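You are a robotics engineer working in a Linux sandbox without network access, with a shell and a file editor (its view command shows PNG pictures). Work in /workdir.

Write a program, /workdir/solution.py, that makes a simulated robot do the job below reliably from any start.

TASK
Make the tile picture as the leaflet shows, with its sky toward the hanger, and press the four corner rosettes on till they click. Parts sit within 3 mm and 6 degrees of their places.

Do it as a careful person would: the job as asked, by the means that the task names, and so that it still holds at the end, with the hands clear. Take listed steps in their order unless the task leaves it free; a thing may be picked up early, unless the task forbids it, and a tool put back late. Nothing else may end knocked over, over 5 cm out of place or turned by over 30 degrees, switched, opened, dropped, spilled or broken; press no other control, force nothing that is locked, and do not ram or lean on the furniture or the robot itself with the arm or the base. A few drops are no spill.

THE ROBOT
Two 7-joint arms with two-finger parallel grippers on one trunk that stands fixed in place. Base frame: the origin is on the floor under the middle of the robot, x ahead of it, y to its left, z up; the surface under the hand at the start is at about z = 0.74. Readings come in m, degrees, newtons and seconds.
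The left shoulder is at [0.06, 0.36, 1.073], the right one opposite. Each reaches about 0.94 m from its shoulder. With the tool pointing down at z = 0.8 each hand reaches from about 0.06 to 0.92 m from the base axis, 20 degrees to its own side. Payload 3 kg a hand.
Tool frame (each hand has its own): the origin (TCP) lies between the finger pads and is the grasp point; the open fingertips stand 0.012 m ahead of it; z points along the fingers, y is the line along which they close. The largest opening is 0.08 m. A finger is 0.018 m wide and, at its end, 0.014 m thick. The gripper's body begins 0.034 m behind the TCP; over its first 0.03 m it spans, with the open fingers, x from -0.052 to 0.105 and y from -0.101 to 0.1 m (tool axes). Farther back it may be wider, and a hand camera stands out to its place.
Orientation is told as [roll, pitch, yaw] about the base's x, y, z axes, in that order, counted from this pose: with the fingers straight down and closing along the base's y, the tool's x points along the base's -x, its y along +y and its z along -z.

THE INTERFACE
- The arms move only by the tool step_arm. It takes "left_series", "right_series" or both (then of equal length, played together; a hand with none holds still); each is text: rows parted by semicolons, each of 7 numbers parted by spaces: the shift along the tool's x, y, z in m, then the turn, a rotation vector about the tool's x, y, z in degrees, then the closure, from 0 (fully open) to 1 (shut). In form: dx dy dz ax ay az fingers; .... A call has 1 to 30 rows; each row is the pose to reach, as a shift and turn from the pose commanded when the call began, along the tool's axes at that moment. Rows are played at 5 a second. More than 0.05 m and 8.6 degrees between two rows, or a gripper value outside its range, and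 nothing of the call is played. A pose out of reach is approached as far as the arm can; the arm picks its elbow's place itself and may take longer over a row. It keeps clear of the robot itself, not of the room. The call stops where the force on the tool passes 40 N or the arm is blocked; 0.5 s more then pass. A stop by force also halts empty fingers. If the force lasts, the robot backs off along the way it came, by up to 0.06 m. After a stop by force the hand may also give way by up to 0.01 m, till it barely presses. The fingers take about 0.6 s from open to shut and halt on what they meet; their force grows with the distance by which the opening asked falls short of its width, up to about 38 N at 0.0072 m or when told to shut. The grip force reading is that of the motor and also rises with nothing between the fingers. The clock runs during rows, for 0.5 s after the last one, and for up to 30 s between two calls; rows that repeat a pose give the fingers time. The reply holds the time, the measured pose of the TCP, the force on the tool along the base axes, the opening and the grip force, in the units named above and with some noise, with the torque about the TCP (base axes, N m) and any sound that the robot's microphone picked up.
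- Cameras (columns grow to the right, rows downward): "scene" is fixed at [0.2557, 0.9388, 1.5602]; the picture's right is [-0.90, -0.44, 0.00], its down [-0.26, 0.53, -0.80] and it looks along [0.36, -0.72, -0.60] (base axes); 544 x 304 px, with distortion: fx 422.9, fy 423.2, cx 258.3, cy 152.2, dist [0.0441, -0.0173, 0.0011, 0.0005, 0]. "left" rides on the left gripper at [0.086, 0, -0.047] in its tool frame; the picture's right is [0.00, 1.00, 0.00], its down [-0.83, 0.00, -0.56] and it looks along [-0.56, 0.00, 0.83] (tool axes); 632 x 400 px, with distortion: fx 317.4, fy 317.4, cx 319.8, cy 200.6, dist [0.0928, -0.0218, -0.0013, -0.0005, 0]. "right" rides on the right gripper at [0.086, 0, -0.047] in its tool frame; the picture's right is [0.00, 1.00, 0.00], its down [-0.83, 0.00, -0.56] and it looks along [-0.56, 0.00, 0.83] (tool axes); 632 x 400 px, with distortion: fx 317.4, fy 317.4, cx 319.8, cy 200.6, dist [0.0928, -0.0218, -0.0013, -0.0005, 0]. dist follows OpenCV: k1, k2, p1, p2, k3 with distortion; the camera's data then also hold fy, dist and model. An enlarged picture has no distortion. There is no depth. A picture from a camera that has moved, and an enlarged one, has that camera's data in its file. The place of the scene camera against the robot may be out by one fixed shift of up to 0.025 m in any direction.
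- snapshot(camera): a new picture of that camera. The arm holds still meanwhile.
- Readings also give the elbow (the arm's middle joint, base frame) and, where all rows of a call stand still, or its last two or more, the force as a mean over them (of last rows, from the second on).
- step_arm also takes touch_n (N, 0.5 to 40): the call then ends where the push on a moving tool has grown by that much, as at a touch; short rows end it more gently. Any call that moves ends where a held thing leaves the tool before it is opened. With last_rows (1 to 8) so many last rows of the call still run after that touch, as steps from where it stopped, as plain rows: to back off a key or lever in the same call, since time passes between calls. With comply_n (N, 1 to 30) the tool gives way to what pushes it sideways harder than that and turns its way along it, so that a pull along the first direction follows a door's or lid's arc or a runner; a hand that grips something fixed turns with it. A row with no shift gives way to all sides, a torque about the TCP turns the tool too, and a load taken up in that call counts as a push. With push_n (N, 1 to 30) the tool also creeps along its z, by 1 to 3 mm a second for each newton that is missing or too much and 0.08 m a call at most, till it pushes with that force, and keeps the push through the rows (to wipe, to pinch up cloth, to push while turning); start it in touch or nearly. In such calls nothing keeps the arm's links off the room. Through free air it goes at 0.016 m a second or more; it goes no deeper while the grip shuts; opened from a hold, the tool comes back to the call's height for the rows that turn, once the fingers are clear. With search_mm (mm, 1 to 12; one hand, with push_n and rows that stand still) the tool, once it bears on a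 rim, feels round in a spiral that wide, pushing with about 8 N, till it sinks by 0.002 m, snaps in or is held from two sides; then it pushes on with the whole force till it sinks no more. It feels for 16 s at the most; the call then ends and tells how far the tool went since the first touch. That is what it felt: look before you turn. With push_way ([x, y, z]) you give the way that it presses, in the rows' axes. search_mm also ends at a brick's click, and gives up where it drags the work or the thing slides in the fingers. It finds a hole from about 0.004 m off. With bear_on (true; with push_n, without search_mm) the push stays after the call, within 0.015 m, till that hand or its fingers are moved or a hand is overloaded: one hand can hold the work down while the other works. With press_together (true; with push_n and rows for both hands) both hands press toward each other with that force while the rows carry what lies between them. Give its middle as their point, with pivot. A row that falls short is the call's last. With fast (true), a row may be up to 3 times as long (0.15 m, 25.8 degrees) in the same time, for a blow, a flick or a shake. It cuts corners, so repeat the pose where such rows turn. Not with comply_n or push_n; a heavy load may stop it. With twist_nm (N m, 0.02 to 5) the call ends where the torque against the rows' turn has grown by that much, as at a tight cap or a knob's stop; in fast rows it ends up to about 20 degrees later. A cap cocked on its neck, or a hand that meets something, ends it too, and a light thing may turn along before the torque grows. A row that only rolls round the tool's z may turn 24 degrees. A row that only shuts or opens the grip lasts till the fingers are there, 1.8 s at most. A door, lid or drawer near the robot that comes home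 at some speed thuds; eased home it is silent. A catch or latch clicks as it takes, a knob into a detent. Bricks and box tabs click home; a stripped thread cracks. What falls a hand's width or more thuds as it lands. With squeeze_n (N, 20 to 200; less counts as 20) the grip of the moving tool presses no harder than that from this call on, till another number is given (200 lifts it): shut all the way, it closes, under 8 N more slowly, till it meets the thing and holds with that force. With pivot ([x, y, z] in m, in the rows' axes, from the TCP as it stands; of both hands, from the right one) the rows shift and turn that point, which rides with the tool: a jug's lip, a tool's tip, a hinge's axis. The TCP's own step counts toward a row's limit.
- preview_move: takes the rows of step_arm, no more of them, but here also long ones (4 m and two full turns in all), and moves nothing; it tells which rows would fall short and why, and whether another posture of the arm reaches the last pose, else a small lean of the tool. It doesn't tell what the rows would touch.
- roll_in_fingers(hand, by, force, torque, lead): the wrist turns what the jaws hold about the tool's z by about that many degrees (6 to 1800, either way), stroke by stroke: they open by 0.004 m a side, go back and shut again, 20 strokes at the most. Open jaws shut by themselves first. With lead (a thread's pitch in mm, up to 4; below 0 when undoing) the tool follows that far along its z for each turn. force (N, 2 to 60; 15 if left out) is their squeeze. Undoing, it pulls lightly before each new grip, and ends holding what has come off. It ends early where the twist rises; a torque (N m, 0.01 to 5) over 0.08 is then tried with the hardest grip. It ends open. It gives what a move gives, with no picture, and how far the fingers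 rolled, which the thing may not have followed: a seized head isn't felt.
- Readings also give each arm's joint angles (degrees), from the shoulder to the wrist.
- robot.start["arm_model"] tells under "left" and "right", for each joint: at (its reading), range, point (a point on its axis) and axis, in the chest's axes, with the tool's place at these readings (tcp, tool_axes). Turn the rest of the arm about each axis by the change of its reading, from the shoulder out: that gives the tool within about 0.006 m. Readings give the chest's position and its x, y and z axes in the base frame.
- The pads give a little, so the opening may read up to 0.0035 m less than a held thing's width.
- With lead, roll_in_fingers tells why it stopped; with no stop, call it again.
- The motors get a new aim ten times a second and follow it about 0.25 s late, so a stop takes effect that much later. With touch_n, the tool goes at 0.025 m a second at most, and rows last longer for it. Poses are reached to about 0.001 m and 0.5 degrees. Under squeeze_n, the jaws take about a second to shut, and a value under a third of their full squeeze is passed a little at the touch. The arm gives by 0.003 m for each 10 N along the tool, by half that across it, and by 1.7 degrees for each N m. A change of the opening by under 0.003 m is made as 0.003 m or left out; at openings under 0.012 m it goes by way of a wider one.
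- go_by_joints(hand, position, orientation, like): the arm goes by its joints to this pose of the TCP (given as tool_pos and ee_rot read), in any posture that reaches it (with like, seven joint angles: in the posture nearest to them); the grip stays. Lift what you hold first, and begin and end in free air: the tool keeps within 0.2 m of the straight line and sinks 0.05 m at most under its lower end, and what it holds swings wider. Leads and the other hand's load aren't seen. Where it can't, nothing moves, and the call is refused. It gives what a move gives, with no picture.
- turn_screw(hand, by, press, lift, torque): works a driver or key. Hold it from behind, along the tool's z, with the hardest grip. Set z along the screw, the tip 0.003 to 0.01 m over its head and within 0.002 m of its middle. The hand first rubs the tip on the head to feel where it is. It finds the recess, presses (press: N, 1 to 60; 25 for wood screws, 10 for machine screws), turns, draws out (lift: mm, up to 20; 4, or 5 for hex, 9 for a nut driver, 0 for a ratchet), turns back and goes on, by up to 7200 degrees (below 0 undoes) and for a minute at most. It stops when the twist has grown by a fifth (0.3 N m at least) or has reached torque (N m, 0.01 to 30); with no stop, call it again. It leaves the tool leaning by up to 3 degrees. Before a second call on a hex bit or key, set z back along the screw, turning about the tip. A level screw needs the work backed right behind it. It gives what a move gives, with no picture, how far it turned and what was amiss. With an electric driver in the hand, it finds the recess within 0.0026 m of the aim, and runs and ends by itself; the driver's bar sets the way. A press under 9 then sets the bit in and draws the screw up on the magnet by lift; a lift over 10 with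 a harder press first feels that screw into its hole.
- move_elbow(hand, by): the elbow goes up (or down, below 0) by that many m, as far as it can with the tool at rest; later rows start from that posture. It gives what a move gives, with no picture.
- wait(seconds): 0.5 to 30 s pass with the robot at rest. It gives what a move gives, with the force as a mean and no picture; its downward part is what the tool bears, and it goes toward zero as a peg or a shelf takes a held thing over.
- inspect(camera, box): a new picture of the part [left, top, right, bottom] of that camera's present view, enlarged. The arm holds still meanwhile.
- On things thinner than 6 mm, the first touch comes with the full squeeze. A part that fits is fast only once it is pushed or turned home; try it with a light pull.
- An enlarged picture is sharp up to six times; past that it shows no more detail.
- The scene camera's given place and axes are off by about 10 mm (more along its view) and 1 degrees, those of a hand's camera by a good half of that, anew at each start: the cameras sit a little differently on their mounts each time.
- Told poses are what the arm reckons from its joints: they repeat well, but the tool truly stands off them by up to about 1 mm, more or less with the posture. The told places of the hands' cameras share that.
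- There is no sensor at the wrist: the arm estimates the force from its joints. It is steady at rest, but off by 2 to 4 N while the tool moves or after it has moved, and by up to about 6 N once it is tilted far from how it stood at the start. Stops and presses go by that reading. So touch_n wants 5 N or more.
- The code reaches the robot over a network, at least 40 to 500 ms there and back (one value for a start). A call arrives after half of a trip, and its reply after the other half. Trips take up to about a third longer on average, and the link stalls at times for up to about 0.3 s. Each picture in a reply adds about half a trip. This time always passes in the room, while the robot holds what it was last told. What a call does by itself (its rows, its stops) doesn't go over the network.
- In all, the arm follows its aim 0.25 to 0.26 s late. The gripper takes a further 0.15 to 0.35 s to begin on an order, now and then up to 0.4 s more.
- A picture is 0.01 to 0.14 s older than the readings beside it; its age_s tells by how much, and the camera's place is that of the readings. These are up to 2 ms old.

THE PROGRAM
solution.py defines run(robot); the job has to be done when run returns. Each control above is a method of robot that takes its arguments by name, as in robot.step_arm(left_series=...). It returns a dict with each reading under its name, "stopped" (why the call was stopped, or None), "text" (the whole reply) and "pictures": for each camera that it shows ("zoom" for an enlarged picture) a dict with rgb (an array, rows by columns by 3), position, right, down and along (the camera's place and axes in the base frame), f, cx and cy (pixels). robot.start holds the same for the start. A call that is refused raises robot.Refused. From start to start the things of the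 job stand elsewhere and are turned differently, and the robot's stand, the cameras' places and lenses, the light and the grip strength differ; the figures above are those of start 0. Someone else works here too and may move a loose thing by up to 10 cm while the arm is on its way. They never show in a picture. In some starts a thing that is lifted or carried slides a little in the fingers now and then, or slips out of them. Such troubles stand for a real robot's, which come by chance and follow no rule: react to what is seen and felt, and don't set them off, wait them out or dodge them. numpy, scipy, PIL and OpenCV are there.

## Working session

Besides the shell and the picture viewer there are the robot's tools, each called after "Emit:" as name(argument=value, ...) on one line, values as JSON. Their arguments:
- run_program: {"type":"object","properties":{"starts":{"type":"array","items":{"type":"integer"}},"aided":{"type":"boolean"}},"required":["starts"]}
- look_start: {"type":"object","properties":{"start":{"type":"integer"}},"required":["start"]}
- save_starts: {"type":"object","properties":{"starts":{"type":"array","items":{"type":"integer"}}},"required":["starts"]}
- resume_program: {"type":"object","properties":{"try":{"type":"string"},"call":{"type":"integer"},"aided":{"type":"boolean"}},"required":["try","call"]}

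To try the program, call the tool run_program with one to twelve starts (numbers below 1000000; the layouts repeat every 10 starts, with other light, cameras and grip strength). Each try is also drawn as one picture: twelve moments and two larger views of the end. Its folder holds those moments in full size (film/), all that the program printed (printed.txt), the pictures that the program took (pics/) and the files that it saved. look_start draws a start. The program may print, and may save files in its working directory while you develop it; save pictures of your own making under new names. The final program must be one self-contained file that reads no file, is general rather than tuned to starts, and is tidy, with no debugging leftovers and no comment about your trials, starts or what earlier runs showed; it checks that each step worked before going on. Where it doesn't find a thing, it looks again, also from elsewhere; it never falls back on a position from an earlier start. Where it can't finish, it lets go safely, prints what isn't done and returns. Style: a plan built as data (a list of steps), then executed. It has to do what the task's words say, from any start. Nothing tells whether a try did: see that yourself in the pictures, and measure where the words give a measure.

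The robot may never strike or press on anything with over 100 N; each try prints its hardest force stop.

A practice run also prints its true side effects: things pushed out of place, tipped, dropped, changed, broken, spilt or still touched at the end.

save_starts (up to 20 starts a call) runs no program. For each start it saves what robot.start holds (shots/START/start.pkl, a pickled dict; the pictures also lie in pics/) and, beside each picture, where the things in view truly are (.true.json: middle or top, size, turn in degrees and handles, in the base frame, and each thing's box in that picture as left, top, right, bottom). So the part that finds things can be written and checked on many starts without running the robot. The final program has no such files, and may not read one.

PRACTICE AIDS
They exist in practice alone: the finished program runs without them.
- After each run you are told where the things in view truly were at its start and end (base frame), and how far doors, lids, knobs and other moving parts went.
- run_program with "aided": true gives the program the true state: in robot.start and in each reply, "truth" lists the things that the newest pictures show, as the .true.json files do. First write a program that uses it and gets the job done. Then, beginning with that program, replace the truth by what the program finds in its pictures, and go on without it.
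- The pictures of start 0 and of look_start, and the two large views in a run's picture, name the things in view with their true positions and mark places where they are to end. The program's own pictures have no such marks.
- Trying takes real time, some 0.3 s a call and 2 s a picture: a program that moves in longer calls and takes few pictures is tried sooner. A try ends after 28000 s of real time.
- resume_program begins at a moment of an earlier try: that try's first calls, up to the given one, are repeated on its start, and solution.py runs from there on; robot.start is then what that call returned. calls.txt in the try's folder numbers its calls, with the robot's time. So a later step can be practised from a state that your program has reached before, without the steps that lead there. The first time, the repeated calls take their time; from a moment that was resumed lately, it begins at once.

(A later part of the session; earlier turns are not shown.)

```bash
cd /workdir/dev; cat src/60_plan.py
```

```text
# ---------------------------------------------------------------- the plan

# place: in the board's frame. The part goes down at the offset enter, clear of its neighbours. At
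# the height slide_at it moves to the offset end, which pushes it against them, and goes on down.
# play: the least and the most that it may then be off its place. clicks: it is a push fit.
Step = namedtuple("Step", "name shape place enter end slide_at play clicks")
PICTURE = (("sun", "palm", "cloud"), ("boat", "trunk", "hut"))    # the leaflet's rows, hanger up


def build_plan():
    plan = []
    for row, names in enumerate(PICTURE):
        for column, name in enumerate(names):
            place = frame((2 * column + 1) * TILE - RECESS[0], RECESS[1] - (2 * row + 1) * TILE, FLOOR)
            plan.append(Step(f"{name} tile", TILES[name], place,
                             enter=((2, 5, 4)[column], (-2, -5)[row]),
                             end=((2, -1, -1)[column], (-2, 1)[row]), slide_at=4.5,
                             play=((-1.1, (-4, -2.5)[row]), ((4, 4, 3)[column], 1.1)), clicks=False))
    for name, shape, x, y in (("top", LONG_RAIL, 0, 1), ("bottom", LONG_RAIL, 0, -1),
                              ("left", SHORT_RAIL, -1, 0), ("right", SHORT_RAIL, 1, 0)):
        place = frame(x * RAIL_LINE[0], y * RAIL_LINE[1], RIM, yaw=np.degrees(np.arctan2(-x, y)))
        plan.append(Step(f"{name} rail", shape, place, enter=(2 * x, 2 * y), end=(0.3 * x, 0.3 * y),
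                         slide_at=10.5, play=((-2, -2), (2, 2)), clicks=False))
    for name, x, y in (("top left", -1, 1), ("top right", 1, 1),
                       ("bottom left", -1, -1), ("bottom right", 1, -1)):
        place = frame(x * RAIL_LINE[0], y * RAIL_LINE[1], RIM)
        plan.append(Step(f"{name} rosette", ROSETTE, place, enter=(2.5 * x, 2.5 * y),
                         end=(-0.7 * x, -0.7 * y), slide_at=12.5, play=((-2, -2), (2, 2)), clicks=True))
    return plan


def off_place(board, step, part):
    """How far the part is from the step's place, as a shift along the board's axes and a turn."""
    on_board = inv(board.pose) @ part.pose
    turn = wrap(heading(on_board) - heading(step.place), step.shape.symmetry)
    return on_board[:3, 3] - step.place[:3, 3], turn, tilt(on_board)


# ---------------------------------------------------------------- grasps

# pose: of the tool in the thing's frame.
Grasp = namedtuple("Grasp", "pose width cost")


def grasp_at(x, y, tip, yaw, lean):
    """The tool over (x, y) with the lowest point of its fingers at the height tip."""
    pose = tool_pose(0, 0, 0, yaw, lean)
    pose[:2, 3] = (x, y) - apply(pose, (0, 0, FINGERTIP - 5))[:2]
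    pose[2, 3] = tip - apply(pose, finger_points(0, 0))[:, 2].min()
    return pose


def part_grasps(shape, leans=(0,)):
    if shape is ROSETTE:
        yaws, middle, width, slides, tips = range(0, 360, 30), 0, 2 * HEAD, (0,), (FOOT_HEIGHT + 1.6,)
    elif is_tile(shape):
        yaws, middle, width, tips = range(0, 360, 90), 0, 2 * TILE, (3.5, 5.0)
        slides = (0, -13, 13)
    else:
        yaws, middle, width, tips = (0, 180), -LIP / 2, 2 * RAIL + LIP, (9.8,)
        slides = (0, -12, 12, -25, 25)
    grasps = []
    for yaw, slide, tip, lean in itertools.product(yaws, slides, tips, leans):
        x, y, _ = apply(frame(y=middle, yaw=yaw), (slide, 0, 0))
        cost = 0.4 * abs(slide) + 2 * (tip - tips[0]) + 0.6 * abs(lean)
        grasps.append(Grasp(grasp_at(x, y, max(tip - abs(lean) / 6, 2), yaw, lean), width, cost))
    return grasps


def board_grasps(world):
    """The board is led by two neighbouring pegs, or by a rail that sits on it."""
    grasps, (x, y) = [], RAIL_LINE
    pairs = [((x, -DOWEL[1]), (x, DOWEL[1])), ((x, DOWEL[1]), (x, y)), ((DOWEL[0], y), (x, y))]
    for pair, sign, flip in itertools.product(pairs, grid((-1, 1), (-1, 1)), (-90, 90)):
        a, b = np.array(pair) * sign
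        middle = (a + b) / 2 + 2 * sign * (a == b)
        yaw = np.degrees(np.arctan2(*(b - a)[::-1])) + flip
        grasps.append(Grasp(grasp_at(*middle, RIM + 2, yaw, 0), norm(b - a) + 2 * PEG_RADIUS, 0))
    for rail in world.seated.values():
        if rail.shape in (LONG_RAIL, SHORT_RAIL):
            on_board = inv(world.board.pose) @ rail.pose
            grasps += [g._replace(pose=on_board @ g.pose) for g in part_grasps(rail.shape)]
    return grasps


def strain(hand, pose):
    return 0.15 * max(0.0, hand.reach(pose) - 660) + 0.02 * abs(hand.wrist_turn(pose))


def pick_opening(world, grasp, pose, obstacles):
    """The widest opening with which the hand gets down to this pose, or None."""
    for room, margin in ((18, 3.0), (10, 2.0), (6, 0.8)):
        opening = min(grasp.width + room, FULL_OPENING)
        if world.lift(apply(pose, hand_points(grasp.width + 2, opening)), obstacles, margin) < -1:
            return opening
    return None


Pick = namedtuple("Pick", "cost hand grasp opening")


def possible_picks(world, hands, thing, grasps):
    """Every way to take the thing, the easiest first."""
    obstacles, picks = world.obstacles(thing), []
    for grasp, hand in itertools.product(grasps, hands):
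        pose = thing.pose @ grasp.pose
        if hand.can_reach(pose, PICK_REACH):
            opening = pick_opening(world, grasp, pose, obstacles)
            if opening:
                tight = max(0.0, 14 - (opening - grasp.width))
                picks.append(Pick(grasp.cost + strain(hand, pose) + tight, hand, grasp, opening))
    return sorted(picks, key=lambda pick: pick.cost)


def beside(world, tool, offset):
    """The pose shifted along the board's x and y."""
    return frame(*(world.board.pose[:3, :2] @ offset)) @ tool


def fall_height(world, step, tool, width, obstacles):
    """How far over its place a part has to be let go, for the fingers to have room."""
    fingers = hand_points(width, width + RELEASE_ROOM)
    at_entry, at_end = (world.lift(apply(beside(world, tool, offset), fingers), obstacles, 1.2) + 0.8
                        for offset in (step.enter, step.end))
    return max(0.0, at_end, at_entry if at_entry > step.slide_at else 0.0)


def best_seating(world, hand, step, hold, width, obstacles, limit=WORK_REACH):
    """The cost and the part's turn for seating a part that is held so, or None."""
    options = []
    for yaw in range(0, 360, step.shape.symmetry):
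        tool = world.board.pose @ step.place @ frame(yaw=yaw) @ inv(hold)
        if hand.can_reach(tool, limit) and tilt(tool @ DOWN) < 12:
            fall = fall_height(world, step, tool, width, obstacles)
            if fall <= (7.5 if is_tile(step.shape) else 1.0):
                inward = (world.board.pose[:2, 3] - tool[:2, 3]) @ tool[:2, 0]
                options.append((3 * fall + strain(hand, tool) - 0.03 * inward, frame(yaw=yaw)))
    return min(options, key=lambda option: option[0], default=None)


def seating_costs(world, hands, step, part):
    """For the hands and grasps that can seat the part well, the cost of doing so."""
    obstacles, costs = world.obstacles(part), {}
    for (i, grasp), hand in itertools.product(enumerate(part_grasps(step.shape)), hands):
        seating = best_seating(world, hand, step, inv(grasp.pose), grasp.width, obstacles)
        if seating:
            costs[hand, i] = seating[0] + grasp.cost
    least = min(costs.values(), default=0)
    return {key: cost for key, cost in costs.items() if cost < least + 14}


def direct_pick(world, part, costs):
    """The best pick from which the same hand can seat the part, or None."""
    grasps = part_grasps(part.shape)
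    picks = [pick for (hand, i), cost in costs.items()
             for pick in possible_picks(world, [hand], part, [grasps[i]._replace(cost=cost)])]
    return min(picks, key=lambda pick: pick.cost, default=None)


def free_spots(world, part, keep_clear=()):
    """Poses on the table with room round the part, nearest to it first."""
    half = abs(part.shape.corners[:, :2]).max(axis=0)
    plan = grid(span(-half[0], half[0], 12), span(-half[1], half[1], 12), [0])
    places = grid(span(440, 800, 15), span(-560, 560, 15))
    obstacles = world.obstacles(part) + list(keep_clear)
    spots = []
    for yaw in range(0, part.shape.symmetry, 30):
        points = places[:, None] + apply(frame(yaw=yaw), plan)[:, :2]
        room = -outside(points, world.table_sides).max(axis=1) - 10
        for middle, radius, sides, _ in obstacles:
            near = norm(places - middle, axis=1) < radius + part.shape.radius + 40
            room[near] = np.minimum(room[near], outside(points[near], sides).min(axis=1))
        cost = (0.1 * norm(places - part.pose[:2, 3], axis=1) + 2 * np.maximum(32 - room, 0)
                + 0.05 * abs(wrap(yaw - heading(part.pose), part.shape.symmetry)))
        spots += [(c, x, y, yaw) for c, (x, y) in zip(cost[room > 12], places[room > 12])]
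    return [(x, y, yaw) for _, x, y, yaw in sorted(spots)]


def anywhere(x, y, pose):
    return True


def good_for(world, part, costs):
    """A test for spots from which the part can go straight to its place; pose None asks roughly."""
    shoulders = np.array([hand.shoulder[:2] for hand, _ in costs])

    def useful(x, y, pose):
        if pose is None:
            return norm(shoulders - (x, y), axis=1).min() < 770
        before, part.pose = part.pose, pose
        pick = direct_pick(world, part, costs)
        part.pose = before
        return pick is not None and pick.opening > pick.grasp.width + 9

    return useful


def spot_for(world, hand, part, hold, width, spots, useful):
    """The first of the spots at which the hand can set the part down and that is useful."""
    obstacles = world.obstacles(part)
    for x, y, yaw in spots:
        if np.hypot(*((x, y) - hand.shoulder[:2])) > 770 or not useful(x, y, None):
            continue
        for turn in range(0, 360, part.shape.symmetry):
            pose = frame(x, y, world.table, yaw=yaw + turn)
            tool = pose @ inv(hold)
            if (hand.can_reach(tool, WORK_REACH)
                    and world.lift(apply(tool, hand_points(width, width + 10)), obstacles, 5) < 0
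                    and useful(x, y, pose)):
                return pose
    return None


def possible_push(world, hands, tile, step, way):
    """The hand and the poses between which shut fingers push a tile home along way, or None."""
    obstacles, options = world.obstacles(tile), []
    home = world.board.pose @ step.place
    short = (inv(home) @ tile.pose)[:2, 3] @ -way
    reach = TILE + FINGER_THICKNESS
    for hand, slide, flip, tip in itertools.product(hands, (0, -13, 13), (-90, 90), (4.0, 7.0, 11.5)):
        yaw = np.degrees(np.arctan2(way[1], way[0])) + flip
        start, end = (home @ grasp_at(*(slide * way[::-1] - back * way), tip, yaw, 0)
                      for back in (reach + short + 5, reach - 0.5))
        if hand.can_reach(end, PICK_REACH) and all(
                world.lift(apply(tool, hand_points(0, 0)), obstacles, 1.2) < -0.8 for tool in (start, end)):
            options.append((abs(slide) + 4 * tip + strain(hand, end), hand, start, end))
    return min(options, key=lambda option: option[0])[1:] if options else None


def board_in_reach(hands, pose, steps, limit):
    """Whether some hand can work on the place of each step with the board at this pose."""
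    places = apply(pose, [step.place[:3, 3] for step in steps])
    shoulders = np.array([hand.shoulder for hand in hands])
    aside = norm(places[:, None, :2] - shoulders[:, :2], axis=2).min(axis=1) - WRIST_ASIDE
    below = shoulders[0, 2] - places[:, 2] - WRIST_BACK - 15
    return np.hypot(aside, below).max() <= limit


def board_ground(pose):
    return apply(pose, BOARD.corners)


def board_move(world, hands, steps):
    """The cheapest way to draw the board into reach: pick, goal, swept ground, parts in the way."""
    start, options = world.board.pose, []
    for dx, dy, yaw in grid(span(-200, 0, 10), span(-140, 140, 14), span(-45, 45, 15)):
        goal = frame(dx, dy) @ start @ frame(yaw=yaw)
        if (board_in_reach(hands, goal, steps, WORK_REACH - 14)
                and outside(board_ground(goal), world.table_sides).max() < -25):
            options.append((np.hypot(dx, dy) + 0.8 * abs(yaw), goal))
    moves = []
    for cost, goal in sorted(options, key=lambda option: option[0])[:300]:
        halfway = start @ from_twist(to_twist(inv(start) @ goal) / 2)
        ground = np.vstack([board_ground(pose) for pose in (start, halfway, goal)])
        sides = ConvexHull(ground[:, :2]).equations
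        at_goal = ConvexHull(np.vstack([board_ground(halfway), board_ground(goal)])[:, :2]).equations
        in_way = [t for t in world.loose if world.on_table(t)
                  and outside(apply(t.pose, t.shape.edges[:, :3]), at_goal).min() < 14]
        moves.append((cost + 70 * len(in_way), goal, sides, in_way))
    for _, goal, sides, in_way in sorted(moves, key=lambda move: move[0]):
        for pick in possible_picks(world, hands, world.board, board_grasps(world)):
            obstacles = world.obstacles(*world.assembly, *in_way)
            tools = pick.hand.path(start @ pick.grasp.pose, goal @ pick.grasp.pose, 10)
            points = hand_points(pick.grasp.width, pick.opening)
            if (pick.hand.can_reach(tools[-1], WORK_REACH)
                    and all(world.lift(apply(tool, points), obstacles, 3) < 0 for tool in tools)):
                return pick, goal, (goal[:2, 3], 400.0, sides, world.table + RIM), in_way
    raise Trouble("there is no way to draw the board into reach")
```

```bash
cd /workdir/dev; cat src/70_job.py; cat tail.py
```

```text
# ---------------------------------------------------------------- the job

CLEARANCE = 12.0     # over everything under the hand's way
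OVERVIEWS = ((700, 150), (680, 420))    # x, and y toward the hand's own side
MORE_VIEWS = ((560, 250), (780, 280), (600, 0))
SETBACKS_A_STEP = 8
CLICK_FORCE = 30.0
AIMS = [0.65 * k ** 0.5 * np.array([np.cos(2.4 * k), np.sin(2.4 * k)]) for k in range(9)]  # a spiral


class Job:
    def __init__(self, robot, plan):
        self.robot, self.plan = robot, plan
        self.hands = [Hand(robot, "right"), Hand(robot, "left")]
        self.world = World()
        self.clicked = set()
        self.aims = {step.name: itertools.cycle(AIMS) for step in plan}
        self.calibrated = self.up_to_date = False

    @property
    def steps_left(self):
        return [step for step in self.plan if step.name not in self.world.seated
                or step.clicks and step.name not in self.clicked]

    @property
    def holder(self):
        return next((hand for hand in self.hands if hand.held), None)

    # ------------------------------------------------------------ getting about

    def go(self, hand, pose):
        """Take the hand to a pose over the top of everything, with the other hand out of the way."""
        for other in self.hands:
            if other is not hand and distance(other.pose, other.rest) > 30:
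                self.travel(other, other.rest)
        self.travel(hand, pose)

    def travel(self, hand, pose):
        stopped = hand.play(self.route(hand, pose))
        if stopped == "out of reach" and distance(hand.pose, pose) > 3:
            hand.move(raised(hand.aim, max(0.0, self.world.table + 180 - hand.pose[2, 3])))
            hand.unwind()
            stopped = hand.play(self.route(hand, pose))
        if stopped and norm(hand.pose[:3, 3] - pose[:3, 3]) > 3:
            raise Trouble(f"the {hand.side} hand did not get through: {stopped}")

    def route(self, hand, pose):
        points = hand_points(0, max(hand.gap, FULL_OPENING * (1 - hand.closure)))
        if hand.held:
            points = np.vstack([points, apply(hand.hold, hand.held.shape.edges[::2, :3])])
        obstacles = self.world.obstacles(hand.held)
        start, end = hand.aim, pose
        if not close_to(start, end, 12, 9):
            lifts = [(self.world.lift(apply(at, points), obstacles, 10) + CLEARANCE, at[2, 3])
                     for at in [start] + hand.path(start, end, 18)]
            if max(lift for lift, _ in lifts) > 0:
                level = max(lift + z for lift, z in lifts)
                start, end = (raised(p, max(0.0, level - p[2, 3])) for p in (start, end))
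        poses = []
        for a, b in ((hand.aim, start), (start, end), (end, pose)):
            if not np.allclose(a, b, atol=1e-3):
                poses += hand.path(a, b)
        return poses + [pose]

    def look_at(self, hand, point, away, lean=18.0, yaw=None):
        """A view of the point, with the wrist turned as little from yaw as reach allows."""
        yaw = heading(hand.aim @ DOWN) if yaw is None else yaw
        obstacles = self.world.obstacles(hand.held)
        for turn, more in itertools.product((0, -20, 20, -45, 45, -90, 90, 135, -135, 180), (0, -15, 15)):
            pose = hand.looking_at(point, yaw + turn, lean + more, away)
            if (hand.can_reach(pose, PICK_REACH)
                    and self.world.lift(apply(pose, hand_points(0, 80)), obstacles, 10) < -15):
                self.go(hand, pose)
                return hand.look()
        raise Trouble(f"the {hand.side} hand cannot look there")

    def overview(self, hand, x, y):
        if not hand.held:
            hand.closure = 0.0
        return self.look_at(hand, np.array([x, hand.sign * y, self.world.table]), 390, 18, 0)

    # ------------------------------------------------------------ finding things

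    def missing_shapes(self):
        missing = [step.shape for step in self.plan]
        for thing in [*self.world.seated.values(), *self.world.loose]:
            missing.remove(thing.shape)
        return missing

    def get_bearings(self):
        """Find the kit, and use it to measure how each camera sits on its hand."""
        world = self.world = World()
        views = {hand: [self.overview(hand, x, y) for x, y in OVERVIEWS] for hand in self.hands}
        overviews = [view for hand in self.hands for view in views[hand]]
        world.map_table(overviews)
        world.find_board(overviews, UNCALIBRATED)
        world.find_missing(overviews, self.missing_shapes(), UNCALIBRATED)
        targets = [t for t in world.things if t.shape is not ROSETTE]
        if not targets:
            raise Trouble("none of the kit was seen")
        heights = []
        for hand in self.hands[::-1]:
            near = min(targets, key=lambda t: distance(t.pose, frame(640, hand.sign * 150)))
            facing = hand.bearing(near.pose)
            views[hand] += [
                self.look_at(hand, near.pose[:3, 3], away, lean, facing - hand.sign * turn)
                for turn, lean, away in ((180, 24, 230), (90, -8, 240), (0, 28, 220), (-85, -8, 240))]
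            heights.append(calibrate(hand, views[hand], world.things, world.table))
            world.table = np.mean(heights)
        self.calibrated = True
        world.map_table([view for hand in self.hands for view in views[hand]])
        self.up_to_date = self.take_stock(overviews)

    def take_stock(self, views):
        """Check what is known against the views, and look for the rest. True if all is found."""
        world = self.world
        carried = [hand.held for hand in self.hands]
        for thing in [t for t in world.loose if t not in carried]:
            whole = [v for v in views if v.visible(thing.points(), thing, []).mean() > 0.3
                     and v.inside(v.project(thing.points())).all()]
            if whole and not world.confirm([thing], whole):
                world.loose.remove(thing)
        if not (world.board and world.confirm(world.assembly, views) or world.find_board(views, LYING)):
            return False
        return not world.find_missing(views, self.missing_shapes(), LYING)

    def survey(self):
        """Look over the table, from more and more places, until everything is accounted for."""
        views = []
        places = [(hand, x, y) for spots in (OVERVIEWS, MORE_VIEWS)
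                  for hand in sorted(self.hands, key=lambda h: -distance(h.pose, h.rest))
                  for x, y in spots]
        for count, place in enumerate(places, 1):
            views.append(self.overview(*place))
            if count >= 2 * len(OVERVIEWS) and self.take_stock(views):
                break
        if not self.world.board:
            raise Trouble("the board was not found")
        self.up_to_date = True

    def look_at_board(self, hand, turn=0.0):
        """A view of the whole board, with the board fitted to it."""
        world = self.world
        yaw = heading(hand.aim @ DOWN) + turn
        view = self.look_at(hand, apply(world.board.pose, (0, 0, RIM)), 215, 12, yaw)
        if not world.confirm(world.assembly, [view], 8):
            raise Trouble("the board is not where it was")
        return view

    # ------------------------------------------------------------ taking and setting down

    def take(self, thing, choose):
        """Take a thing by the pick that choose() gives. False if a close look leaves no such pick."""
        world = self.world
        group = world.assembly if thing is world.board else [thing]
        seen_by = None
        for _ in range(5):
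            pick = choose()
            if pick is None:
                return False
            hand, tool = pick.hand, thing.pose @ pick.grasp.pose
            over = raised(tool, 55)
            hand.closure = 1 - pick.opening / FULL_OPENING
            if seen_by is hand and close_to(hand.pose, over, 12, 17):
                break
            self.go(hand, over)
            if not world.confirm(group, [hand.look()]):
                raise Trouble(f"the {thing.shape.name} is not where it was")
            seen_by = hand
        else:
            raise Trouble(f"the {thing.shape.name} does not look the same twice")
        hand.move(raised(tool, thing.points()[:, 2].max() + 5 - apply(tool, (0, 0, FINGERTIP))[2]))
        if hand.move(tool, 3, touch_n=10) and hand.pose[2, 3] > tool[2, 3] + 1.5:
            hand.move(over)
            raise Trouble(f"the fingers met something over the {thing.shape.name}")
        hand.set_opening(0)
        if abs(hand.gap - pick.grasp.width + PAD_GIVE) > 2.5:
            hand.set_opening(pick.opening)
            hand.move(over)
            raise Trouble(f"the fingers did not close on the {thing.shape.name}")
        seen, planned = inv(hand.pose) @ thing.pose, inv(pick.grasp.pose)
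        hand.hold = frame(seen[0, 3] - planned[0, 3], 0, seen[2, 3] - planned[2, 3]) @ planned
        hand.held, hand.width = thing, hand.gap
        return True

    def measure_hold(self, hand, view):
        """See how the part sits in the fingers: as it was taken, or slid and turned between them."""
        part = hand.held
        view.riders = view.riders[:1]
        carrier, best = Thing(part.shape, part.pose), (0.0, None)
        roll = 4 if part.shape is ROSETTE else 0.6
        for ranges, pitch in ((spread(3, 0, 3, 0, 0, 0), 0.1), (spread(4, 0, 4, 0, 7, 0), 3),
                              (spread(12, 0, 9, 0, 18, 0), 4)):
            carrier.pose = part.pose
            search_edges([carrier], [view], [], ranges, hand.hold)
            support, _ = fit_edges([carrier], [view], [], spread(4, 0.6, 1.5, 0.3, pitch, roll), hand.hold)
            if support > best[0] + 0.1:
                best = support, carrier.pose
        if best[0] < 0.45:
            raise Trouble(f"the {part.shape.name} cannot be made out in the fingers")
        hand.hold = inv(hand.pose) @ best[1]
        part.pose = hand.pose @ hand.hold
        view.riders.append(Thing(part.shape, part.pose))

    def set_down(self, hand, pose):
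        """Set the held part down on the table at this pose."""
        part = hand.held
        self.go(hand, raised(pose, 25) @ inv(hand.hold))
        self.measure_hold(hand, hand.look())
        tool = pose @ inv(hand.hold)
        hand.move(raised(tool, 8))
        hand.move(raised(tool, -0.8), 2, touch_n=8)
        if hand.pose[2, 3] > tool[2, 3] + 4:
            hand.move(raised(tool, 50))
            raise Trouble(f"the {part.shape.name} met something over its spot")
        hand.release(hand.width + 10)
        part.pose = self.world.flat(part.pose)
        hand.move(raised(hand.aim, 45))

    def put_aside(self, hand):
        world, part = self.world, hand.held
        spot = spot_for(world, hand, part, hand.hold, hand.width, free_spots(world, part), anywhere)
        if spot is None:
            raise Trouble(f"there is no room to set the {part.shape.name} down")
        self.set_down(hand, spot)

    def move_part(self, part, useful, keep_clear=()):
        """Put a part at another spot on the table, leaning the hand if it lies far away."""
        world = self.world
        grasps = part_grasps(part.shape, (0, 8, 15, 22, 28, 33, 37, -8, -15, -21, -26))
        chosen = []

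        def choose():
            spots = free_spots(world, part, keep_clear)
            for pick in possible_picks(world, self.hands, part, grasps)[:40]:
                hold = inv(pick.grasp.pose)
                spot = spot_for(world, pick.hand, part, hold, pick.grasp.width, spots, useful)
                if spot is not None:
                    chosen[:] = pick.hand, spot
                    return pick
            return None

        if not self.take(part, choose):
            raise Trouble(f"there is no way to move the {part.shape.name}")
        self.set_down(*chosen)

    def bring_board_near(self):
        """Draw the board to where the hands reach all its places, clearing its way first."""
        world = self.world
        for _ in range(8):
            if board_in_reach(self.hands, world.board.pose, self.steps_left, WORK_REACH - 5):
                return
            pick, goal, ground, in_way = board_move(world, self.hands, self.steps_left)
            if in_way:
                self.move_part(in_way[0], anywhere, [ground])
                continue
            self.take(world.board, lambda: pick)
            hand, tool = pick.hand, goal @ inv(pick.hand.hold)
            hand.held = None
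            hand.move(raised(tool, hand.aim[2, 3] - tool[2, 3]), 8)
            shift_group(world.assembly, world.flat(hand.pose @ hand.hold))
            hand.release(pick.opening)
            hand.move(raised(hand.aim, 45))
            self.look_at_board(hand)
        raise Trouble("the board does not come into reach")

    # ------------------------------------------------------------ seating

    def fetch(self, step):
        """Get a part for the step into a hand that can seat it."""
        world = self.world
        for _ in range(4):
            parts = [t for t in world.loose if t.shape is step.shape]
            parts = [t for t in parts if not world.on_table(t)] or parts
            if not parts:
                raise Trouble(f"no {step.shape.name} was found")
            costs = seating_costs(world, self.hands, step, parts[0])
            if not costs:
                raise Trouble(f"no hand has room to seat the {step.name}")
            picks = {part: direct_pick(world, part, costs) for part in parts}
            part = min(parts, key=lambda t: picks[t].cost if picks[t]
                       else 1000 + distance(t.pose, world.board.pose))
            if picks[part] is None:
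                self.move_part(part, good_for(world, part, costs))
            elif self.take(part, lambda: direct_pick(world, part, costs)):
                return
        raise Trouble(f"the {step.name} could not be taken")

    def hover(self, hand, step):
        """Measure the held part and the board from over its place. Gives the tool's pose there."""
        world, part = self.world, hand.held
        for attempt in range(4):
            seating = best_seating(world, hand, step, hand.hold, hand.width + PAD_GIVE,
                                   world.obstacles(part), PICK_REACH)
            if seating is None:
                return None
            tool = world.board.pose @ step.place @ seating[1] @ inv(hand.hold)
            if attempt and close_to(hand.pose, raised(tool, 27), 5, 4):
                return tool
            self.go(hand, raised(tool, 27))
            view = hand.look()
            self.measure_hold(hand, view)
            if not world.confirm(world.assembly, [view]):
                raise Trouble("the board is not where it was")
        raise Trouble(f"the {step.name} does not stay put in the fingers")

    def seat(self, hand, step):
        world, part = self.world, hand.held
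        for _ in range(4):
            tool = self.hover(hand, step)
            if tool is None:
                self.put_aside(hand)
                raise Trouble(f"the {step.name} has to be taken anew")
            if self.lower(hand, step, beside(world, tool, next(self.aims[step.name]))):
                break
            hand.move(raised(hand.aim, tool[2, 3] + 27 - hand.aim[2, 3]))
        else:
            raise Trouble(f"the {step.name} did not go down into its place")
        if step.clicks and hand.push_down(CLICK_FORCE, 14):
            self.clicked.add(step.name)
        hand.release(hand.width + PAD_GIVE + RELEASE_ROOM)
        part.pose = tool @ hand.hold
        world.loose.remove(part)
        world.seated[step.name] = part
        hand.move(raised(hand.aim, 30), 15)

    def lower(self, hand, step, tool):
        """Take the held part down to where it can be let go or pressed on. False if it is blocked."""
        world = self.world
        fall = fall_height(world, step, tool, hand.width + PAD_GIVE, world.obstacles(hand.held))
        entry, end = beside(world, tool, step.enter), beside(world, tool, step.end)
        slide_at = max(step.slide_at, fall)

        def down_to(height):
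            return hand.pose[2, 3] < tool[2, 3] + height + 2

        hand.move(raised(entry, 14 if is_tile(step.shape) else 22))
        hand.move(raised(entry, slide_at), 2, touch_n=9)
        if not down_to(slide_at):
            return False
        hand.move(raised(end, slide_at), 2)
        if not is_tile(step.shape):
            if hand.push_down(8, 9):
                self.clicked.add(step.name)
            return down_to(2 if step.clicks else 0.5)
        if not fall:
            hand.move(raised(end, -0.3), 2, touch_n=9)
        return fall > 0 or down_to(-0.3)

    def press_again(self, step):
        """Press a rosette that stands on its pin with the tips of the shut fingers."""
        world = self.world
        knob = world.board.pose @ step.place
        options = [(hand, knob @ grasp_at(0, 0, KNOB_TOP, yaw, 0))
                   for hand in self.hands for yaw in range(0, 360, 45)]
        hand, tool = min((o for o in options if o[0].can_reach(o[1], FULL_REACH)), key=lambda o: strain(*o))
        hand.closure = 1.0
        self.go(hand, raised(tool, 14))
        hand.move(tool, 2, touch_n=8)
        if hand.push_down(CLICK_FORCE, 14):
            self.clicked.add(step.name)
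        hand.move(raised(hand.aim, 30))
        if step.name not in self.clicked:
            raise Trouble(f"the {step.name} did not click")
        return hand

    def sits(self, step, view):
        """Fit a seated part to the view; True if it is in its place."""
        world, part = self.world, self.world.seated[step.name]
        start = part.pose
        search_edges([part], [view], world.things, spread(5, 5, 0, 0, 0, 5))
        support, _ = fit_edges([part], [view], world.things, spread(4, 4, 1, 1, 1, 6))
        shift, turn, lean = off_place(world.board, step, part)
        low, high = step.play
        if support < 0.45:
            part.pose = start
            return False
        if (shift[:2] < low).any() or (shift[:2] > high).any() or abs(shift[2]) > 2 or abs(turn) > 5 or lean > 3:
            return False
        on_board = inv(world.board.pose) @ part.pose
        part.pose = world.board.pose @ frame(*on_board[:2, 3], step.place[2, 3], yaw=heading(on_board))
        return True

    def review(self, hand, steps):
        """Look whether these steps' parts are in place; those that are not count as loose again."""
        for turn in (0, 90, 90):
            view = self.look_at_board(hand, turn)
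            steps = [step for step in steps if not self.sits(step, view)]
            if not steps:
                return
        for step in steps:
            self.world.loose.append(self.world.seated.pop(step.name))
            self.clicked.discard(step.name)
        raise Trouble(f"the {steps[0].name} does not sit right")

    # ------------------------------------------------------------ all of it

    def advance(self, step):
        world = self.world
        if self.holder and self.holder.held.shape is not step.shape:
            self.put_aside(self.holder)
        if step.name in world.seated:
            hand = self.press_again(step)
        else:
            if not self.holder:
                self.bring_board_near()
                self.fetch(step)
            hand = self.holder
            self.seat(hand, step)
        tiles = [s for s in self.plan if is_tile(s.shape) and s.name in world.seated]
        self.review(hand, tiles if is_tile(step.shape) else [step])

    def execute(self):
        setbacks = dict.fromkeys((step.name for step in self.plan), 0)
        while self.steps_left and max(setbacks.values()) < SETBACKS_A_STEP:
            step = self.steps_left[0]
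            try:
                if not self.calibrated:
                    self.get_bearings()
                elif not self.up_to_date:
                    self.survey()
                else:
                    self.advance(step)
            except (Trouble, self.robot.Refused) as trouble:
                print(f"{step.name}: {trouble}")
                setbacks[step.name] += 1
                self.up_to_date = False
        self.withdraw()
        left = ", ".join(step.name for step in self.steps_left)
        print(f"Not done: {left}." if left else "The picture is made and its rosettes have clicked.")

    def withdraw(self):
        """Let go of what is held, and take both hands clear."""
        for hand in self.hands:
            try:
                if hand.held:
                    self.put_aside(hand)
                self.travel(hand, hand.rest)
            except (Trouble, self.robot.Refused) as trouble:
                print(f"withdrawing: {trouble}")


def run(robot):
    Job(robot, build_plan()).execute()


# ======== DEV ONLY ========
import pickle as _pk, time as _tm, traceback as _tb, sys as _sys
_log=open('log.txt','w'); _S={'n':0}
def L(*a): _log.write(' '.join(str(x) for x in a)+'\n'); _log.flush()
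def _t(T): t=to_twist(T); return np.r_[t[:3],np.degrees(t[3:])].round(2).tolist()
def _p(T): return np.r_[T[:3,3],Rotation.from_matrix(T[:3,:3]).as_euler('xyz',degrees=True)].round(1).tolist()
_TR={}
def _truth(r):
    tr=r.get('truth') or []
    if isinstance(tr,dict): tr=tr.get('things',[])
    for t in tr:
        if 'centre' not in t: continue
        c=np.array(t['centre'])*1000; old=_TR.setdefault(t['name'],[])
        if not any(norm(c-o)<2.5 for o in old):
            if _S['n']>32: L('  TRUTH',{k:v for k,v in t.items() if k not in('box','size')})
            old.append(c)
class _R:
    def __init__(s,r): s.r=r; s.start=r.start; s.Refused=r.Refused
    def __getattr__(s,n):
        f=getattr(s.r,n)
        def g(**k):
            _S['n']+=1; r=f(**k)
            if n=='step_arm':
                h='left' if 'left_series' in k else 'right'
                ex=[l for l in r['text'].split('\n') if not l.startswith(('t:','left_','right_','chest','left joints','right joints'))]
                L('   #%d'%_S['n'],r['t'],h[0],k[h+'_series'].count(';')+1,{a:b for a,b in k.items() if 'series' not in a} or '',[round(v*1000,1) for v in r[h+'_tool_pos']],r[h+'_ee_rot'],'F',r[h+'_wrist_force'],'gap',round(r[h+'_finger_gap']*1000,1),'J',[int(x) for x in r[h+'_joint angles']],ex or '')
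            elif n!='snapshot': L('   #%d'%_S['n'],n,k,r['text'][:60],[r[x+'_joint angles'] for x in ('left','right')])
            else:
                j=_S['job']; L('   #%d'%_S['n'],n,k); _truth(r)
                _pk.dump(dict(truth=r.get('truth'),note=_S.get('note'),sides=j.world.table_sides,leaflet=[(t.pose,t.shape.solids) for t in j.world.leaflet],clicked=j.clicked,start={**s.start,'truth':0,'pictures':{k:{a:b for a,b in p.items() if a!='rgb'} for k,p in s.start['pictures'].items()}},table=j.world.table,board=j.world.board and j.world.board.pose,seated={a:(t.shape.name,t.pose) for a,t in j.world.seated.items()},loose=[(t.shape.name,t.pose) for t in j.world.loose],
                    hands={h.side:dict(err=h.mount_error,mount=h.told_mount,gap=h.gap,held=h.held and h.held.shape.name,hold=h.hold,width=h.width) for h in j.hands}),open('s%03d.pkl'%_S['n'],'wb'))
            return r
        return g
def _wrap(c,n,post=None,pre=None):
    f=getattr(c,n)
    def g(*a,**k):
        t0=_tm.process_time()
        if pre: L('>',n,pre(*a,**k))
        try: r=f(*a,**k)
        except Trouble as e:
            if not getattr(e,'seen',0): L('!! TROUBLE',n,e); e.seen=1
            raise
        if post: L('<',n,post(r,*a,**k),'%.1fs'%(_tm.process_time()-t0))
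        return r
    setattr(c,n,g)
_settle=settle
def settle(*a,**k): _S['last']=r=_settle(*a,**k); return r
def _stock(r,j,*a): return r,round(float(j.world.table),2),[(h.side,_t(h.mount_error)) for h in j.hands],'missing',[s.name for s in j.missing_shapes()],[(t.shape.name,_p(t.pose)) for t in j.world.things+j.world.leaflet]
_wrap(Job,'take_stock',_stock)
def _conf(r,w,g,*a,**k): return g[0].shape.name,bool(r),np.round(_S['last'],2).tolist(),_p(g[0].pose)
_cf=World.confirm
def _cf2(w,g,v,*a,**k):
    r=_cf(w,g,v,*a,**k)
    if not r or not _S.get('stock') or g[0].shape is BOARD: L('< confirm',*_conf(r,w,g))
    return r
World.confirm=_cf2
_ts=Job.take_stock
def _ts2(j,v):
    _S['stock']=1
    try: return _ts(j,v)
    finally: _S['stock']=0
Job.take_stock=_ts2
_wrap(Job,'measure_hold',lambda r,j,h,v:(_t(h.hold@inv(_S['hold0'])),round(float(edge_support([h.held],[_nor(v)],[])[0]),2)))
def _nor(v):
    import copy; w=copy.copy(v); w.riders=v.riders[:1]; return w
def _took(r,j,t,c):
    for h in j.hands:
        if h.held: _S['hold0']=h.hold; return t.shape.name,h.side,_p(inv(h.hold)@DOWN),h.width
    return r
_wrap(Job,'take',_took,lambda j,t,c:t.shape.name)
def _sit(r,j,s,v):
    p=j.world.seated[s.name]; a,b,c=off_place(j.world.board,s,p)
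    return s.name,bool(r),round(float(edge_support([p],[v],j.world.things)[0]),2),a.round(2).tolist(),round(float(b),1),round(float(c),1)
_wrap(Job,'sits',_sit)
_wrap(Job,'advance',None,lambda j,s:'======== '+s.name)
_wrap(Job,'move_part',None,lambda j,p,*a:p.shape.name)
_wrap(Job,'set_down',None,lambda j,h,p:_p(p))
_wrap(Job,'seat',None,lambda j,h,s:h.side)
def _drop(h,poses,k):
    """dev: open the fingers at row k while moving"""
    if k>16: h.play(poses[:k-12]); poses=poses[k-12:]; k=12
    part=poses[:k+3]; part+= [part[-1]]*(k+3-len(part))
    rows=[np.r_[t[:3]/1000,np.degrees(t[3:]),1.0 if i<k-1 else 1-(h.width+14)/80] for i,t in enumerate(to_twist(inv(h.aim)@p) for p in part)]
    h.read(h.robot.step_arm(**{h.side+'_series':';'.join(' '.join('%.5f'%v for v in r) for r in rows)})); h.aim=h.pose
    L('DROP',h.held.shape.name,'row',k,'of',len(poses),_p(h.pose)); h.gap=0.0; h.closure=1-(h.width+14)/80
_init=Job.__init__
def _i(s,*a): _init(s,*a); _S['job']=s
Job.__init__=_i
_run=run
def run(robot):
    t0=_tm.time()
    try: _run(_R(robot))
    except Exception: L(_tb.format_exc()); print(_tb.format_exc()[-600:])
    print('real %.0f s, cpu %.0f s'%(_tm.time()-t0,_tm.process_time()),'left:',[s.name for s in _S['job'].steps_left])
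```

```bash
cd /workdir/dev; cat src/30_vision.py
```

```text
# ---------------------------------------------------------------- seeing

CONTRAST = np.array([[0.8, -0.8, 0.0], [0.0, 0.6, -0.6], [0.3, 0.4, 0.2]], np.float32)
HUE_TOLERANCE = np.array([0.17, 0.26, 0.55], np.float32)


def hue(rgb):
    r, g, b = np.moveaxis(np.log(np.asarray(rgb, np.float32) + 12), -1, 0)
    return np.stack([r - g, g - b, (r + g + b) / 3], -1) / HUE_TOLERANCE


def camera_pose(picture):
    axes = np.column_stack([picture["right"], picture["down"], picture["along"]])
    pose = frame(*(1000 * np.asarray(picture["position"])))
    pose[:3, :3] = Rotation.from_matrix(axes).as_matrix()
    return pose


class View:
    """A picture, the pose of its camera, and the things that rode on the hand when it was taken."""

    def __init__(self, picture, pose, riders=()):
        self.rgb, self.pose, self.riders = np.asarray(picture["rgb"]), pose, list(riders)
        self.focal = np.array([picture["f"], picture.get("fy", picture["f"])], np.float32)
        self.centre = np.array([picture["cx"], picture["cy"]], np.float32)
        self.dist = np.array(picture.get("dist", np.zeros(5)), np.float32)
        self.size = np.array(self.rgb.shape[1::-1])

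    @cached_property
    def contrast(self):
        return cv2.GaussianBlur(self.rgb.astype(np.float32) @ CONTRAST.T, (0, 0), 0.8)

    @cached_property
    def likeness(self):
        """For each known colour, how well each pixel matches it; the table sets the white balance."""
        hues = hue(cv2.GaussianBlur(self.rgb.astype(np.float32), (0, 0), 0.8))
        table = hue(COLOURS["table"])
        near = norm(hues - table, axis=2) < 2.2
        if near.any():
            hues += table - np.median(hues[near], axis=0)
        maps = {name: 1 / (1 + 0.25 * ((hues - hue(rgb)) ** 2).sum(axis=2)) ** 2
                for name, rgb in COLOURS.items()}
        maps["gold"] = np.maximum(maps["gold"], 0.8 * maps["olive"])    # where it mirrors the table
        return np.stack(list(maps.values()))

    def pixels(self, local):
        depth = np.maximum(local[..., 2], 1e-3)
        x, y = local[..., 0] / depth, local[..., 1] / depth
        k1, k2, p1, p2, k3 = self.dist
        r = np.minimum(x * x + y * y, 2.5)
        gain = 1 + r * (k1 + r * (k2 + r * k3))
        bent = [x * gain + 2 * p1 * x * y + p2 * (r + 2 * x * x),
                y * gain + 2 * p2 * x * y + p1 * (r + 2 * y * y)]
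        return np.stack(bent, -1) * self.focal + self.centre

    def project(self, points):
        return self.pixels(apply(inv(self.pose), points))

    def inside(self, pixels, border=3):
        return ((pixels >= border) & (pixels < self.size - 1 - border)).all(axis=-1)

    def on_plane(self, pixels, z):
        (fx, fy), (cx, cy) = self.focal, self.centre
        matrix = np.array([[fx, 0, cx], [0, fy, cy], [0, 0, 1]], float)
        flat = cv2.undistortPoints(np.asarray(pixels, float)[:, None], matrix, self.dist)[:, 0]
        rays = np.c_[flat, np.ones(len(flat))] @ self.pose[:3, :3].T
        eye = self.pose[:3, 3]
        return eye + rays * ((z - eye[2]) / np.minimum(rays[:, 2], -0.05))[:, None]

    def hidden(self, points, thing, margin):
        """Which points the thing, grown by margin, hides from the camera."""
        local = inv(thing.pose)
        eye = apply(local, self.pose[:3, 3])
        rays = apply(local, points) - eye
        hidden = np.zeros(len(rays), bool)
        passes = norm(np.cross(rays, eye), axis=1) / norm(rays, axis=1)
        near = np.flatnonzero(passes < norm(thing.shape.corners, axis=1).max() + 2)
        for planes in thing.shape.planes if len(near) else ():
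            rate = rays[near] @ planes[:, :3].T
            meet = (margin - planes[:, 3] - planes[:, :3] @ eye) / np.where(rate == 0, 1e-9, rate)
            enter = np.where(rate < 0, meet, 0).max(axis=1)
            hidden[near] |= enter < np.minimum(np.where(rate >= 0, meet, 1).min(axis=1), 1)
        return hidden

    def visible(self, points, thing, others):
        shows = self.inside(self.project(points))
        for other in [thing] + [t for t in list(others) + self.riders if t is not thing]:
            if shows.any():
                shows[shows] = ~self.hidden(points[shows], other, -0.4 if other is thing else 0.6)
        return shows

    def shows(self, thing):
        """Whether the thing lies within the picture, and not behind the fingers."""
        points = thing.points()
        return (self.inside(self.project(points)).mean() > 0.9
                and np.any([self.hidden(points, t, 0) for t in self.riders], axis=0).mean() < 0.5)

    def outline(self, thing, grow):
        """A mask of the pixels that the thing covers."""
        mask = np.zeros(self.rgb.shape[:2], np.uint8)
        for solid in thing.shape.solids:
            pixels = np.clip(self.project(apply(thing.pose, solid)), -4000, 4000)
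            cv2.fillConvexPoly(mask, cv2.convexHull(pixels.round().astype(np.int32)), 1)
        return cv2.dilate(mask, np.ones((2 * grow + 1,) * 2, np.uint8)) > 0


class Edges:
    """The picture's contrast across each visible edge point of a group of things."""

    STEP = 0.5

    def __init__(self, view, group, others, reach):
        found, weights = [], []
        for thing in group:
            edges = thing.shape.edges_from(apply(inv(thing.pose), view.pose[:3, 3]))
            edges = np.c_[apply(thing.pose, edges[:, :3]), edges[:, 3:] @ thing.pose[:3, :3].T]
            found.append(edges[view.visible(edges[:, :3], thing, {*group, *others})])
            weights.append(np.full(len(found[-1]), 1.0 if thing is group[0] else 0.3))
        points, directions = np.hsplit(np.vstack(found), 2)
        self.weight, self.count = np.concatenate(weights), len(points)
        if not self.count:
            return
        pixels = view.project(points)
        slopes = np.stack([view.project(points + 0.1 * e) - pixels for e in np.eye(3)], 2) / 0.1
        along = np.einsum("nij,nj->ni", slopes, directions)
        self.weight *= np.minimum(norm(along, axis=1) / norm(slopes[:, 0], axis=1), 1)
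        along /= np.maximum(norm(along, axis=1), 1e-9)[:, None]
        across = along[:, ::-1] * (-1, 1)
        pull = np.einsum("ni,nij->nj", across, slopes)
        self.jacobian = np.c_[pull, np.cross(points, pull)]
        offsets = np.arange(-reach - 1, reach + 1 + self.STEP / 2, self.STEP)
        profile = 0
        for aside in (-1.2, 0, 1.2):
            at = (pixels + aside * along)[:, None] + offsets[:, None] * across[:, None]
            profile = profile + cv2.remap(view.contrast, at.astype(np.float32), None,
                                          cv2.INTER_CUBIC, borderMode=cv2.BORDER_REPLICATE) / 3
        self.offsets = offsets[1:-1]
        self.slope = norm(profile[:, 2:] - profile[:, :-2], axis=2)

    def peaks(self, width):
        """Offset and strength of the likeliest edge near each point; strength 0 where none is."""
        left, middle, right = self.slope[:, :-2], self.slope[:, 1:-1], self.slope[:, 2:]
        strength = np.where((middle >= left) & (middle >= right), middle ** 2 / (middle ** 2 + 16), 0)
        near = np.exp(-0.5 * (self.offsets[1:-1] / width) ** 2)
        at = np.arange(self.count), np.argmax(strength * np.sqrt(middle) * near, axis=1)
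        bend = np.minimum(left[at] - 2 * middle[at] + right[at], -1e-6)
        part = np.clip(0.5 * (left[at] - right[at]) / bend, -0.5, 0.5)
        return self.offsets[1:-1][at[1]] + self.STEP * part, strength[at]

    def equations(self, width):
        """Robust normal equations for a twist of the group about the base's origin."""
        if not self.count:
            return np.zeros((6, 6)), np.zeros(6)
        offset, strength = self.peaks(width)
        weight = self.weight * strength / (1 + (2 * offset / width) ** 2)
        weighted = self.jacobian.T * weight
        return weighted @ self.jacobian, weighted @ offset

    def votes(self, twists):
        """How much edge lies under the points after each of these twists."""
        if not self.count:
            return np.zeros(len(twists))
        wide = cv2.blur(self.slope, (13, 1))
        ridge = self.weight[:, None] * np.maximum(self.slope - 0.7 * wide, 0) / (wide + 3)
        ridge = np.pad(cv2.GaussianBlur(ridge, (7, 1), 1.5), ((0, 0), (1, 1)))
        moved = twists.astype(np.float32) @ self.jacobian.T.astype(np.float32)
        column = np.clip((moved - self.offsets[0]) / self.STEP + 1.5, 0, ridge.shape[1] - 1)
        return ridge[np.arange(self.count), column.astype(np.int32)].sum(axis=1)


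def edge_support(group, views, others):
    """The share of the visible edge points that have an edge under them, and their number."""
    hits = total = 0.0
    for edges in (Edges(view, group, others, 3) for view in views):
        if edges.count:
            offset, strength = edges.peaks(1.5)
            hits += (edges.weight * strength / (1 + (offset / 1.2) ** 4)).sum()
            total += edges.weight.sum()
    return hits / max(total, 1.0), total


def pixels_per_mm(thing, views):
    return max(view.focal[0] / norm(view.pose[:3, 3] - thing.pose[:3, 3]) for view in views)


def search_edges(group, views, others, ranges, hold=np.eye(4)):
    """Move the group to the best of a grid of poses; ranges is non-zero along up to three axes.

    The axes are the group's own or, given its pose in a tool as hold, the tool's.
    """
    lead = group[0]
    axes = lead.pose @ inv(hold)
    lever = np.r_[1, 1, 1, [lead.shape.radius] * 3]
    travel = ranges * lever * pixels_per_mm(lead, views)
    counts = np.where(travel > 0.5, np.clip(np.ceil(travel / 1.2), 2, 10), 0).astype(int)
    twists = grid(*[np.arange(-n, n + 1) * r / max(n, 1) for n, r in zip(counts, ranges)])
    reach = int(min(norm(travel) + 4, 60))
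    about_origin = twists @ adjoint(axes).T
    votes = sum(Edges(view, group, others, reach).votes(about_origin) for view in views)
    votes = votes * (1 - 0.03 * ((twists / ranges) ** 2).sum(axis=1))
    if votes.max() > 0:
        shift_group(group, axes @ from_twist(twists[np.argmax(votes)]) @ hold)


def fit_edges(group, views, others, doubt, hold=np.eye(4)):
    """Settle the group on the edges in the views; doubt is its spread about its present pose."""
    axes = expected = group[0].pose @ inv(hold)
    widest = np.clip(1.3 * pixels_per_mm(group[0], views), 2.5, 5)
    for width in (*np.geomspace(widest, 1, 5), 1):
        local = adjoint(axes)
        matrix = np.diag(doubt ** -2.0)
        vector = matrix @ to_twist(inv(axes) @ expected)
        for view in views:
            h, g = Edges(view, group, others, int(2 * width + 1)).equations(width)
            matrix, vector = matrix + local.T @ h @ local, vector + local.T @ g
        axes = axes @ from_twist(np.linalg.solve(matrix, vector))
        shift_group(group, axes @ hold)
    return edge_support(group, views, others)


def group_skin(group):
    """The coloured points of a group in the frame of its first thing, less the covered ones."""
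    skin = np.vstack([group[0].shape.skin, group[0].shape.halo(group[0].pose[:3, :3])])
    for thing in group[1:]:
        pose, more = inv(group[0].pose) @ thing.pose, thing.shape.skin[::3]
        local = apply(inv(pose), skin[:, :3])
        under = (abs(local[:, :2]) < abs(thing.shape.corners[:, :2]).max(axis=0)).all(axis=1)
        more = np.c_[apply(pose, more[:, :3]), more[:, 3:6] @ pose[:3, :3].T, more[:, 6]]
        skin = np.vstack([skin[~under], more])
    return skin.astype(np.float32)


def own_colours(skin):
    return [i for i in np.unique(skin[:, 6]).astype(int) if i < len(COLOURS)]


def colour_maps(skin, view, taken=()):
    """The view's likeness to each colour and, last, to none of the skin's; taken things are blank."""
    likeness = view.likeness.copy()
    for thing in taken:
        likeness[:, view.outline(thing, 1)] = 0
    own = own_colours(skin)
    ground = likeness[[COLOUR_INDEX[c] for c in ("table", "wood") if COLOUR_INDEX[c] not in own]]
    other = likeness[own].max(axis=0)
    other = 1 - other / (other + ground.max(axis=0) + 0.05)
    maps = np.concatenate([likeness, other[None]])
    maps[:, [0, -1]] = maps[:, :, [0, -1]] = 0.3
    return maps


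def colour_scores(skin, poses, view, likeness):
    """For each pose, how well the colours of the points that face the camera match the picture."""
    colour = skin[:, 6].astype(int)
    rarity = np.bincount(colour)[colour].astype(np.float32) ** -0.3
    scores = []
    for chunk in np.array_split((inv(view.pose) @ poses).astype(np.float32), len(poses) // 2000 + 1):
        turn = chunk[:, :3, :3].transpose(0, 2, 1)
        points = skin[:, :3] @ turn + chunk[:, None, :3, 3]
        toward = -chunk[:, :3, 3] / norm(chunk[:, :3, 3], axis=1)[:, None]
        weight = np.maximum(np.einsum("pij,pj->pi", turn, toward) @ skin[:, 3:6].T, 0) ** 2 * rarity
        pixels = np.clip(view.pixels(points) + 0.5, 0, view.size - 1).astype(np.int32)
        match = likeness[colour, pixels[..., 1], pixels[..., 0]]
        scores.append((match * weight).sum(axis=1) / np.maximum(weight.sum(axis=1), 1e-6))
    return np.concatenate(scores)


def climb(pose, middle, score, steps, sizes):
    """The best pose, and its score, that ever smaller random steps about the point middle lead to."""
    random = np.random.default_rng(1)
    for size in sizes:
        twists = random.normal(size=(120, 6)) * size * steps
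        twists[0] = 0
        pivot = frame(*apply(pose, middle))
        near = pivot @ from_twist(twists) @ inv(pivot) @ pose
        scores = score(near)
        pose = near[np.argmax(scores)]
    return scores.max(), pose


def colour_candidates(shape, skin, view, likeness, rest, count):
    """Poses at which the skin's colours fit the picture, with the shape lying as in the pose rest."""
    own = likeness[own_colours(skin)].max(axis=0)
    seeds = cv2.blur(own / (own + likeness[0] + 0.05), (11, 11)) > 0.6
    if not seeds.any():
        return []
    cell = max(4.0, shape.radius / 14)
    places = view.on_plane(np.argwhere(seeds)[::2, ::-1], apply(rest, shape.corners)[:, 2].max())
    places = np.unique((places[:, :2] / cell).round(), axis=0) * cell
    places = places[norm(places - view.pose[:2, 3], axis=1) < 520]
    if not len(places):
        return []
    yaws = range(0, shape.symmetry if tilt(rest) < 1 else 360, 15 if shape.radius < 40 else 10)
    poses = np.tile([frame(yaw=yaw) @ rest for yaw in yaws], (len(places), 1, 1))
    poses[:, :2, 3] += np.repeat(places, len(yaws), axis=0)
    scores = colour_scores(np.random.default_rng(0).permutation(skin)[:130], poses, view, likeness)
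    found = []
    while len(found) < count and scores.max() > 0.35:
        pose = poses[np.argmax(scores)]
        scores[norm(poses[:, :2, 3] - pose[:2, 3], axis=1) < 0.7 * shape.radius] = 0
        found.append(climb(pose, shape.middle, lambda near: colour_scores(skin, near, view, likeness),
                           spread(cell, cell, 0, 0, 0, 7), (1, 0.7, 0.4, 0.2)))
    return sorted(found, key=lambda pair: -pair[0])


def tumble(part, skin, maps, starts):
    """Fit a part by its colours in all six ways, from the best of some poses. Returns the match."""
    def score(poses):
        return np.average([colour_scores(skin, poses, view, maps[view]) for view in maps], axis=0,
                          weights=[pixels_per_mm(part, [view]) for view in maps])

    fit, part.pose = climb(starts[np.argmax(score(np.array(starts)))], part.shape.middle, score,
                           spread(2.5, 2.5, 2.5, 9, 9, 6), (1, 1, 0.7, 0.7, 0.5, 0.4, 0.3, 0.2))
    return fit


def colour_match(group, views):
    """How well the group's colours match, over the views that hold it."""
    skin, pose = group_skin(group), group[0].pose
    seen = [view for view in views if view.inside(view.project(pose[:3, 3]), 10)]
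    return np.mean([colour_scores(skin, pose[None], v, colour_maps(skin, v))[0] for v in seen] or [0.0])


def fills_its_length(rail, view):
    """Whether both ends of the rail are as brown as the rest, as those of a shorter one are not."""
    skin = rail.shape.skin[rail.shape.skin[:, 6] == COLOUR_INDEX["brown"]]
    along, maps = skin[:, 0] / skin[:, 0].max(), colour_maps(skin, view)
    *ends, middle = [colour_scores(skin[zone], rail.pose[None], view, maps)[0]
                     for zone in (along < -0.75, along > 0.75, abs(along) < 0.5)]
    return min(ends) > 0.65 * middle


def look_alikes(shape):
    """The turns of a shape that leave its outline nearly as it was."""
    if shape is ROSETTE:
        return [frame(yaw=yaw) for yaw in range(0, 90, 15)]
    if is_tile(shape):
        return [frame(yaw=yaw) for yaw in range(0, 360, 90)]
    return [frame(), frame(yaw=180)]


def settle(group, views, others, play, doubt, any_turn=True):
    """Fit a group that lies within play of its pose. Returns its edge support and colour match."""
    lead, start, results = group[0], group[0].pose, []
    for turn in look_alikes(lead.shape) if any_turn else [frame()]:
        shift_group(group, start @ turn)
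        level = inv(frame(*lead.middle[:2], start[2, 3], yaw=heading(lead.pose))) @ lead.pose
        ranges = spread(play, play, 0, 0, 0, min(8, 80 * play / lead.shape.radius))
        search_edges(group, views, others, ranges, level)
        support, points = fit_edges(group, views, others, doubt, level)
        support *= min(1.0, points / 25)
        results.append((support, colour_match(group, views), lead.pose))
    support, colour, pose = max(results, key=lambda r: r[0] + r[1])
    shift_group(group, pose)
    return support, colour
```

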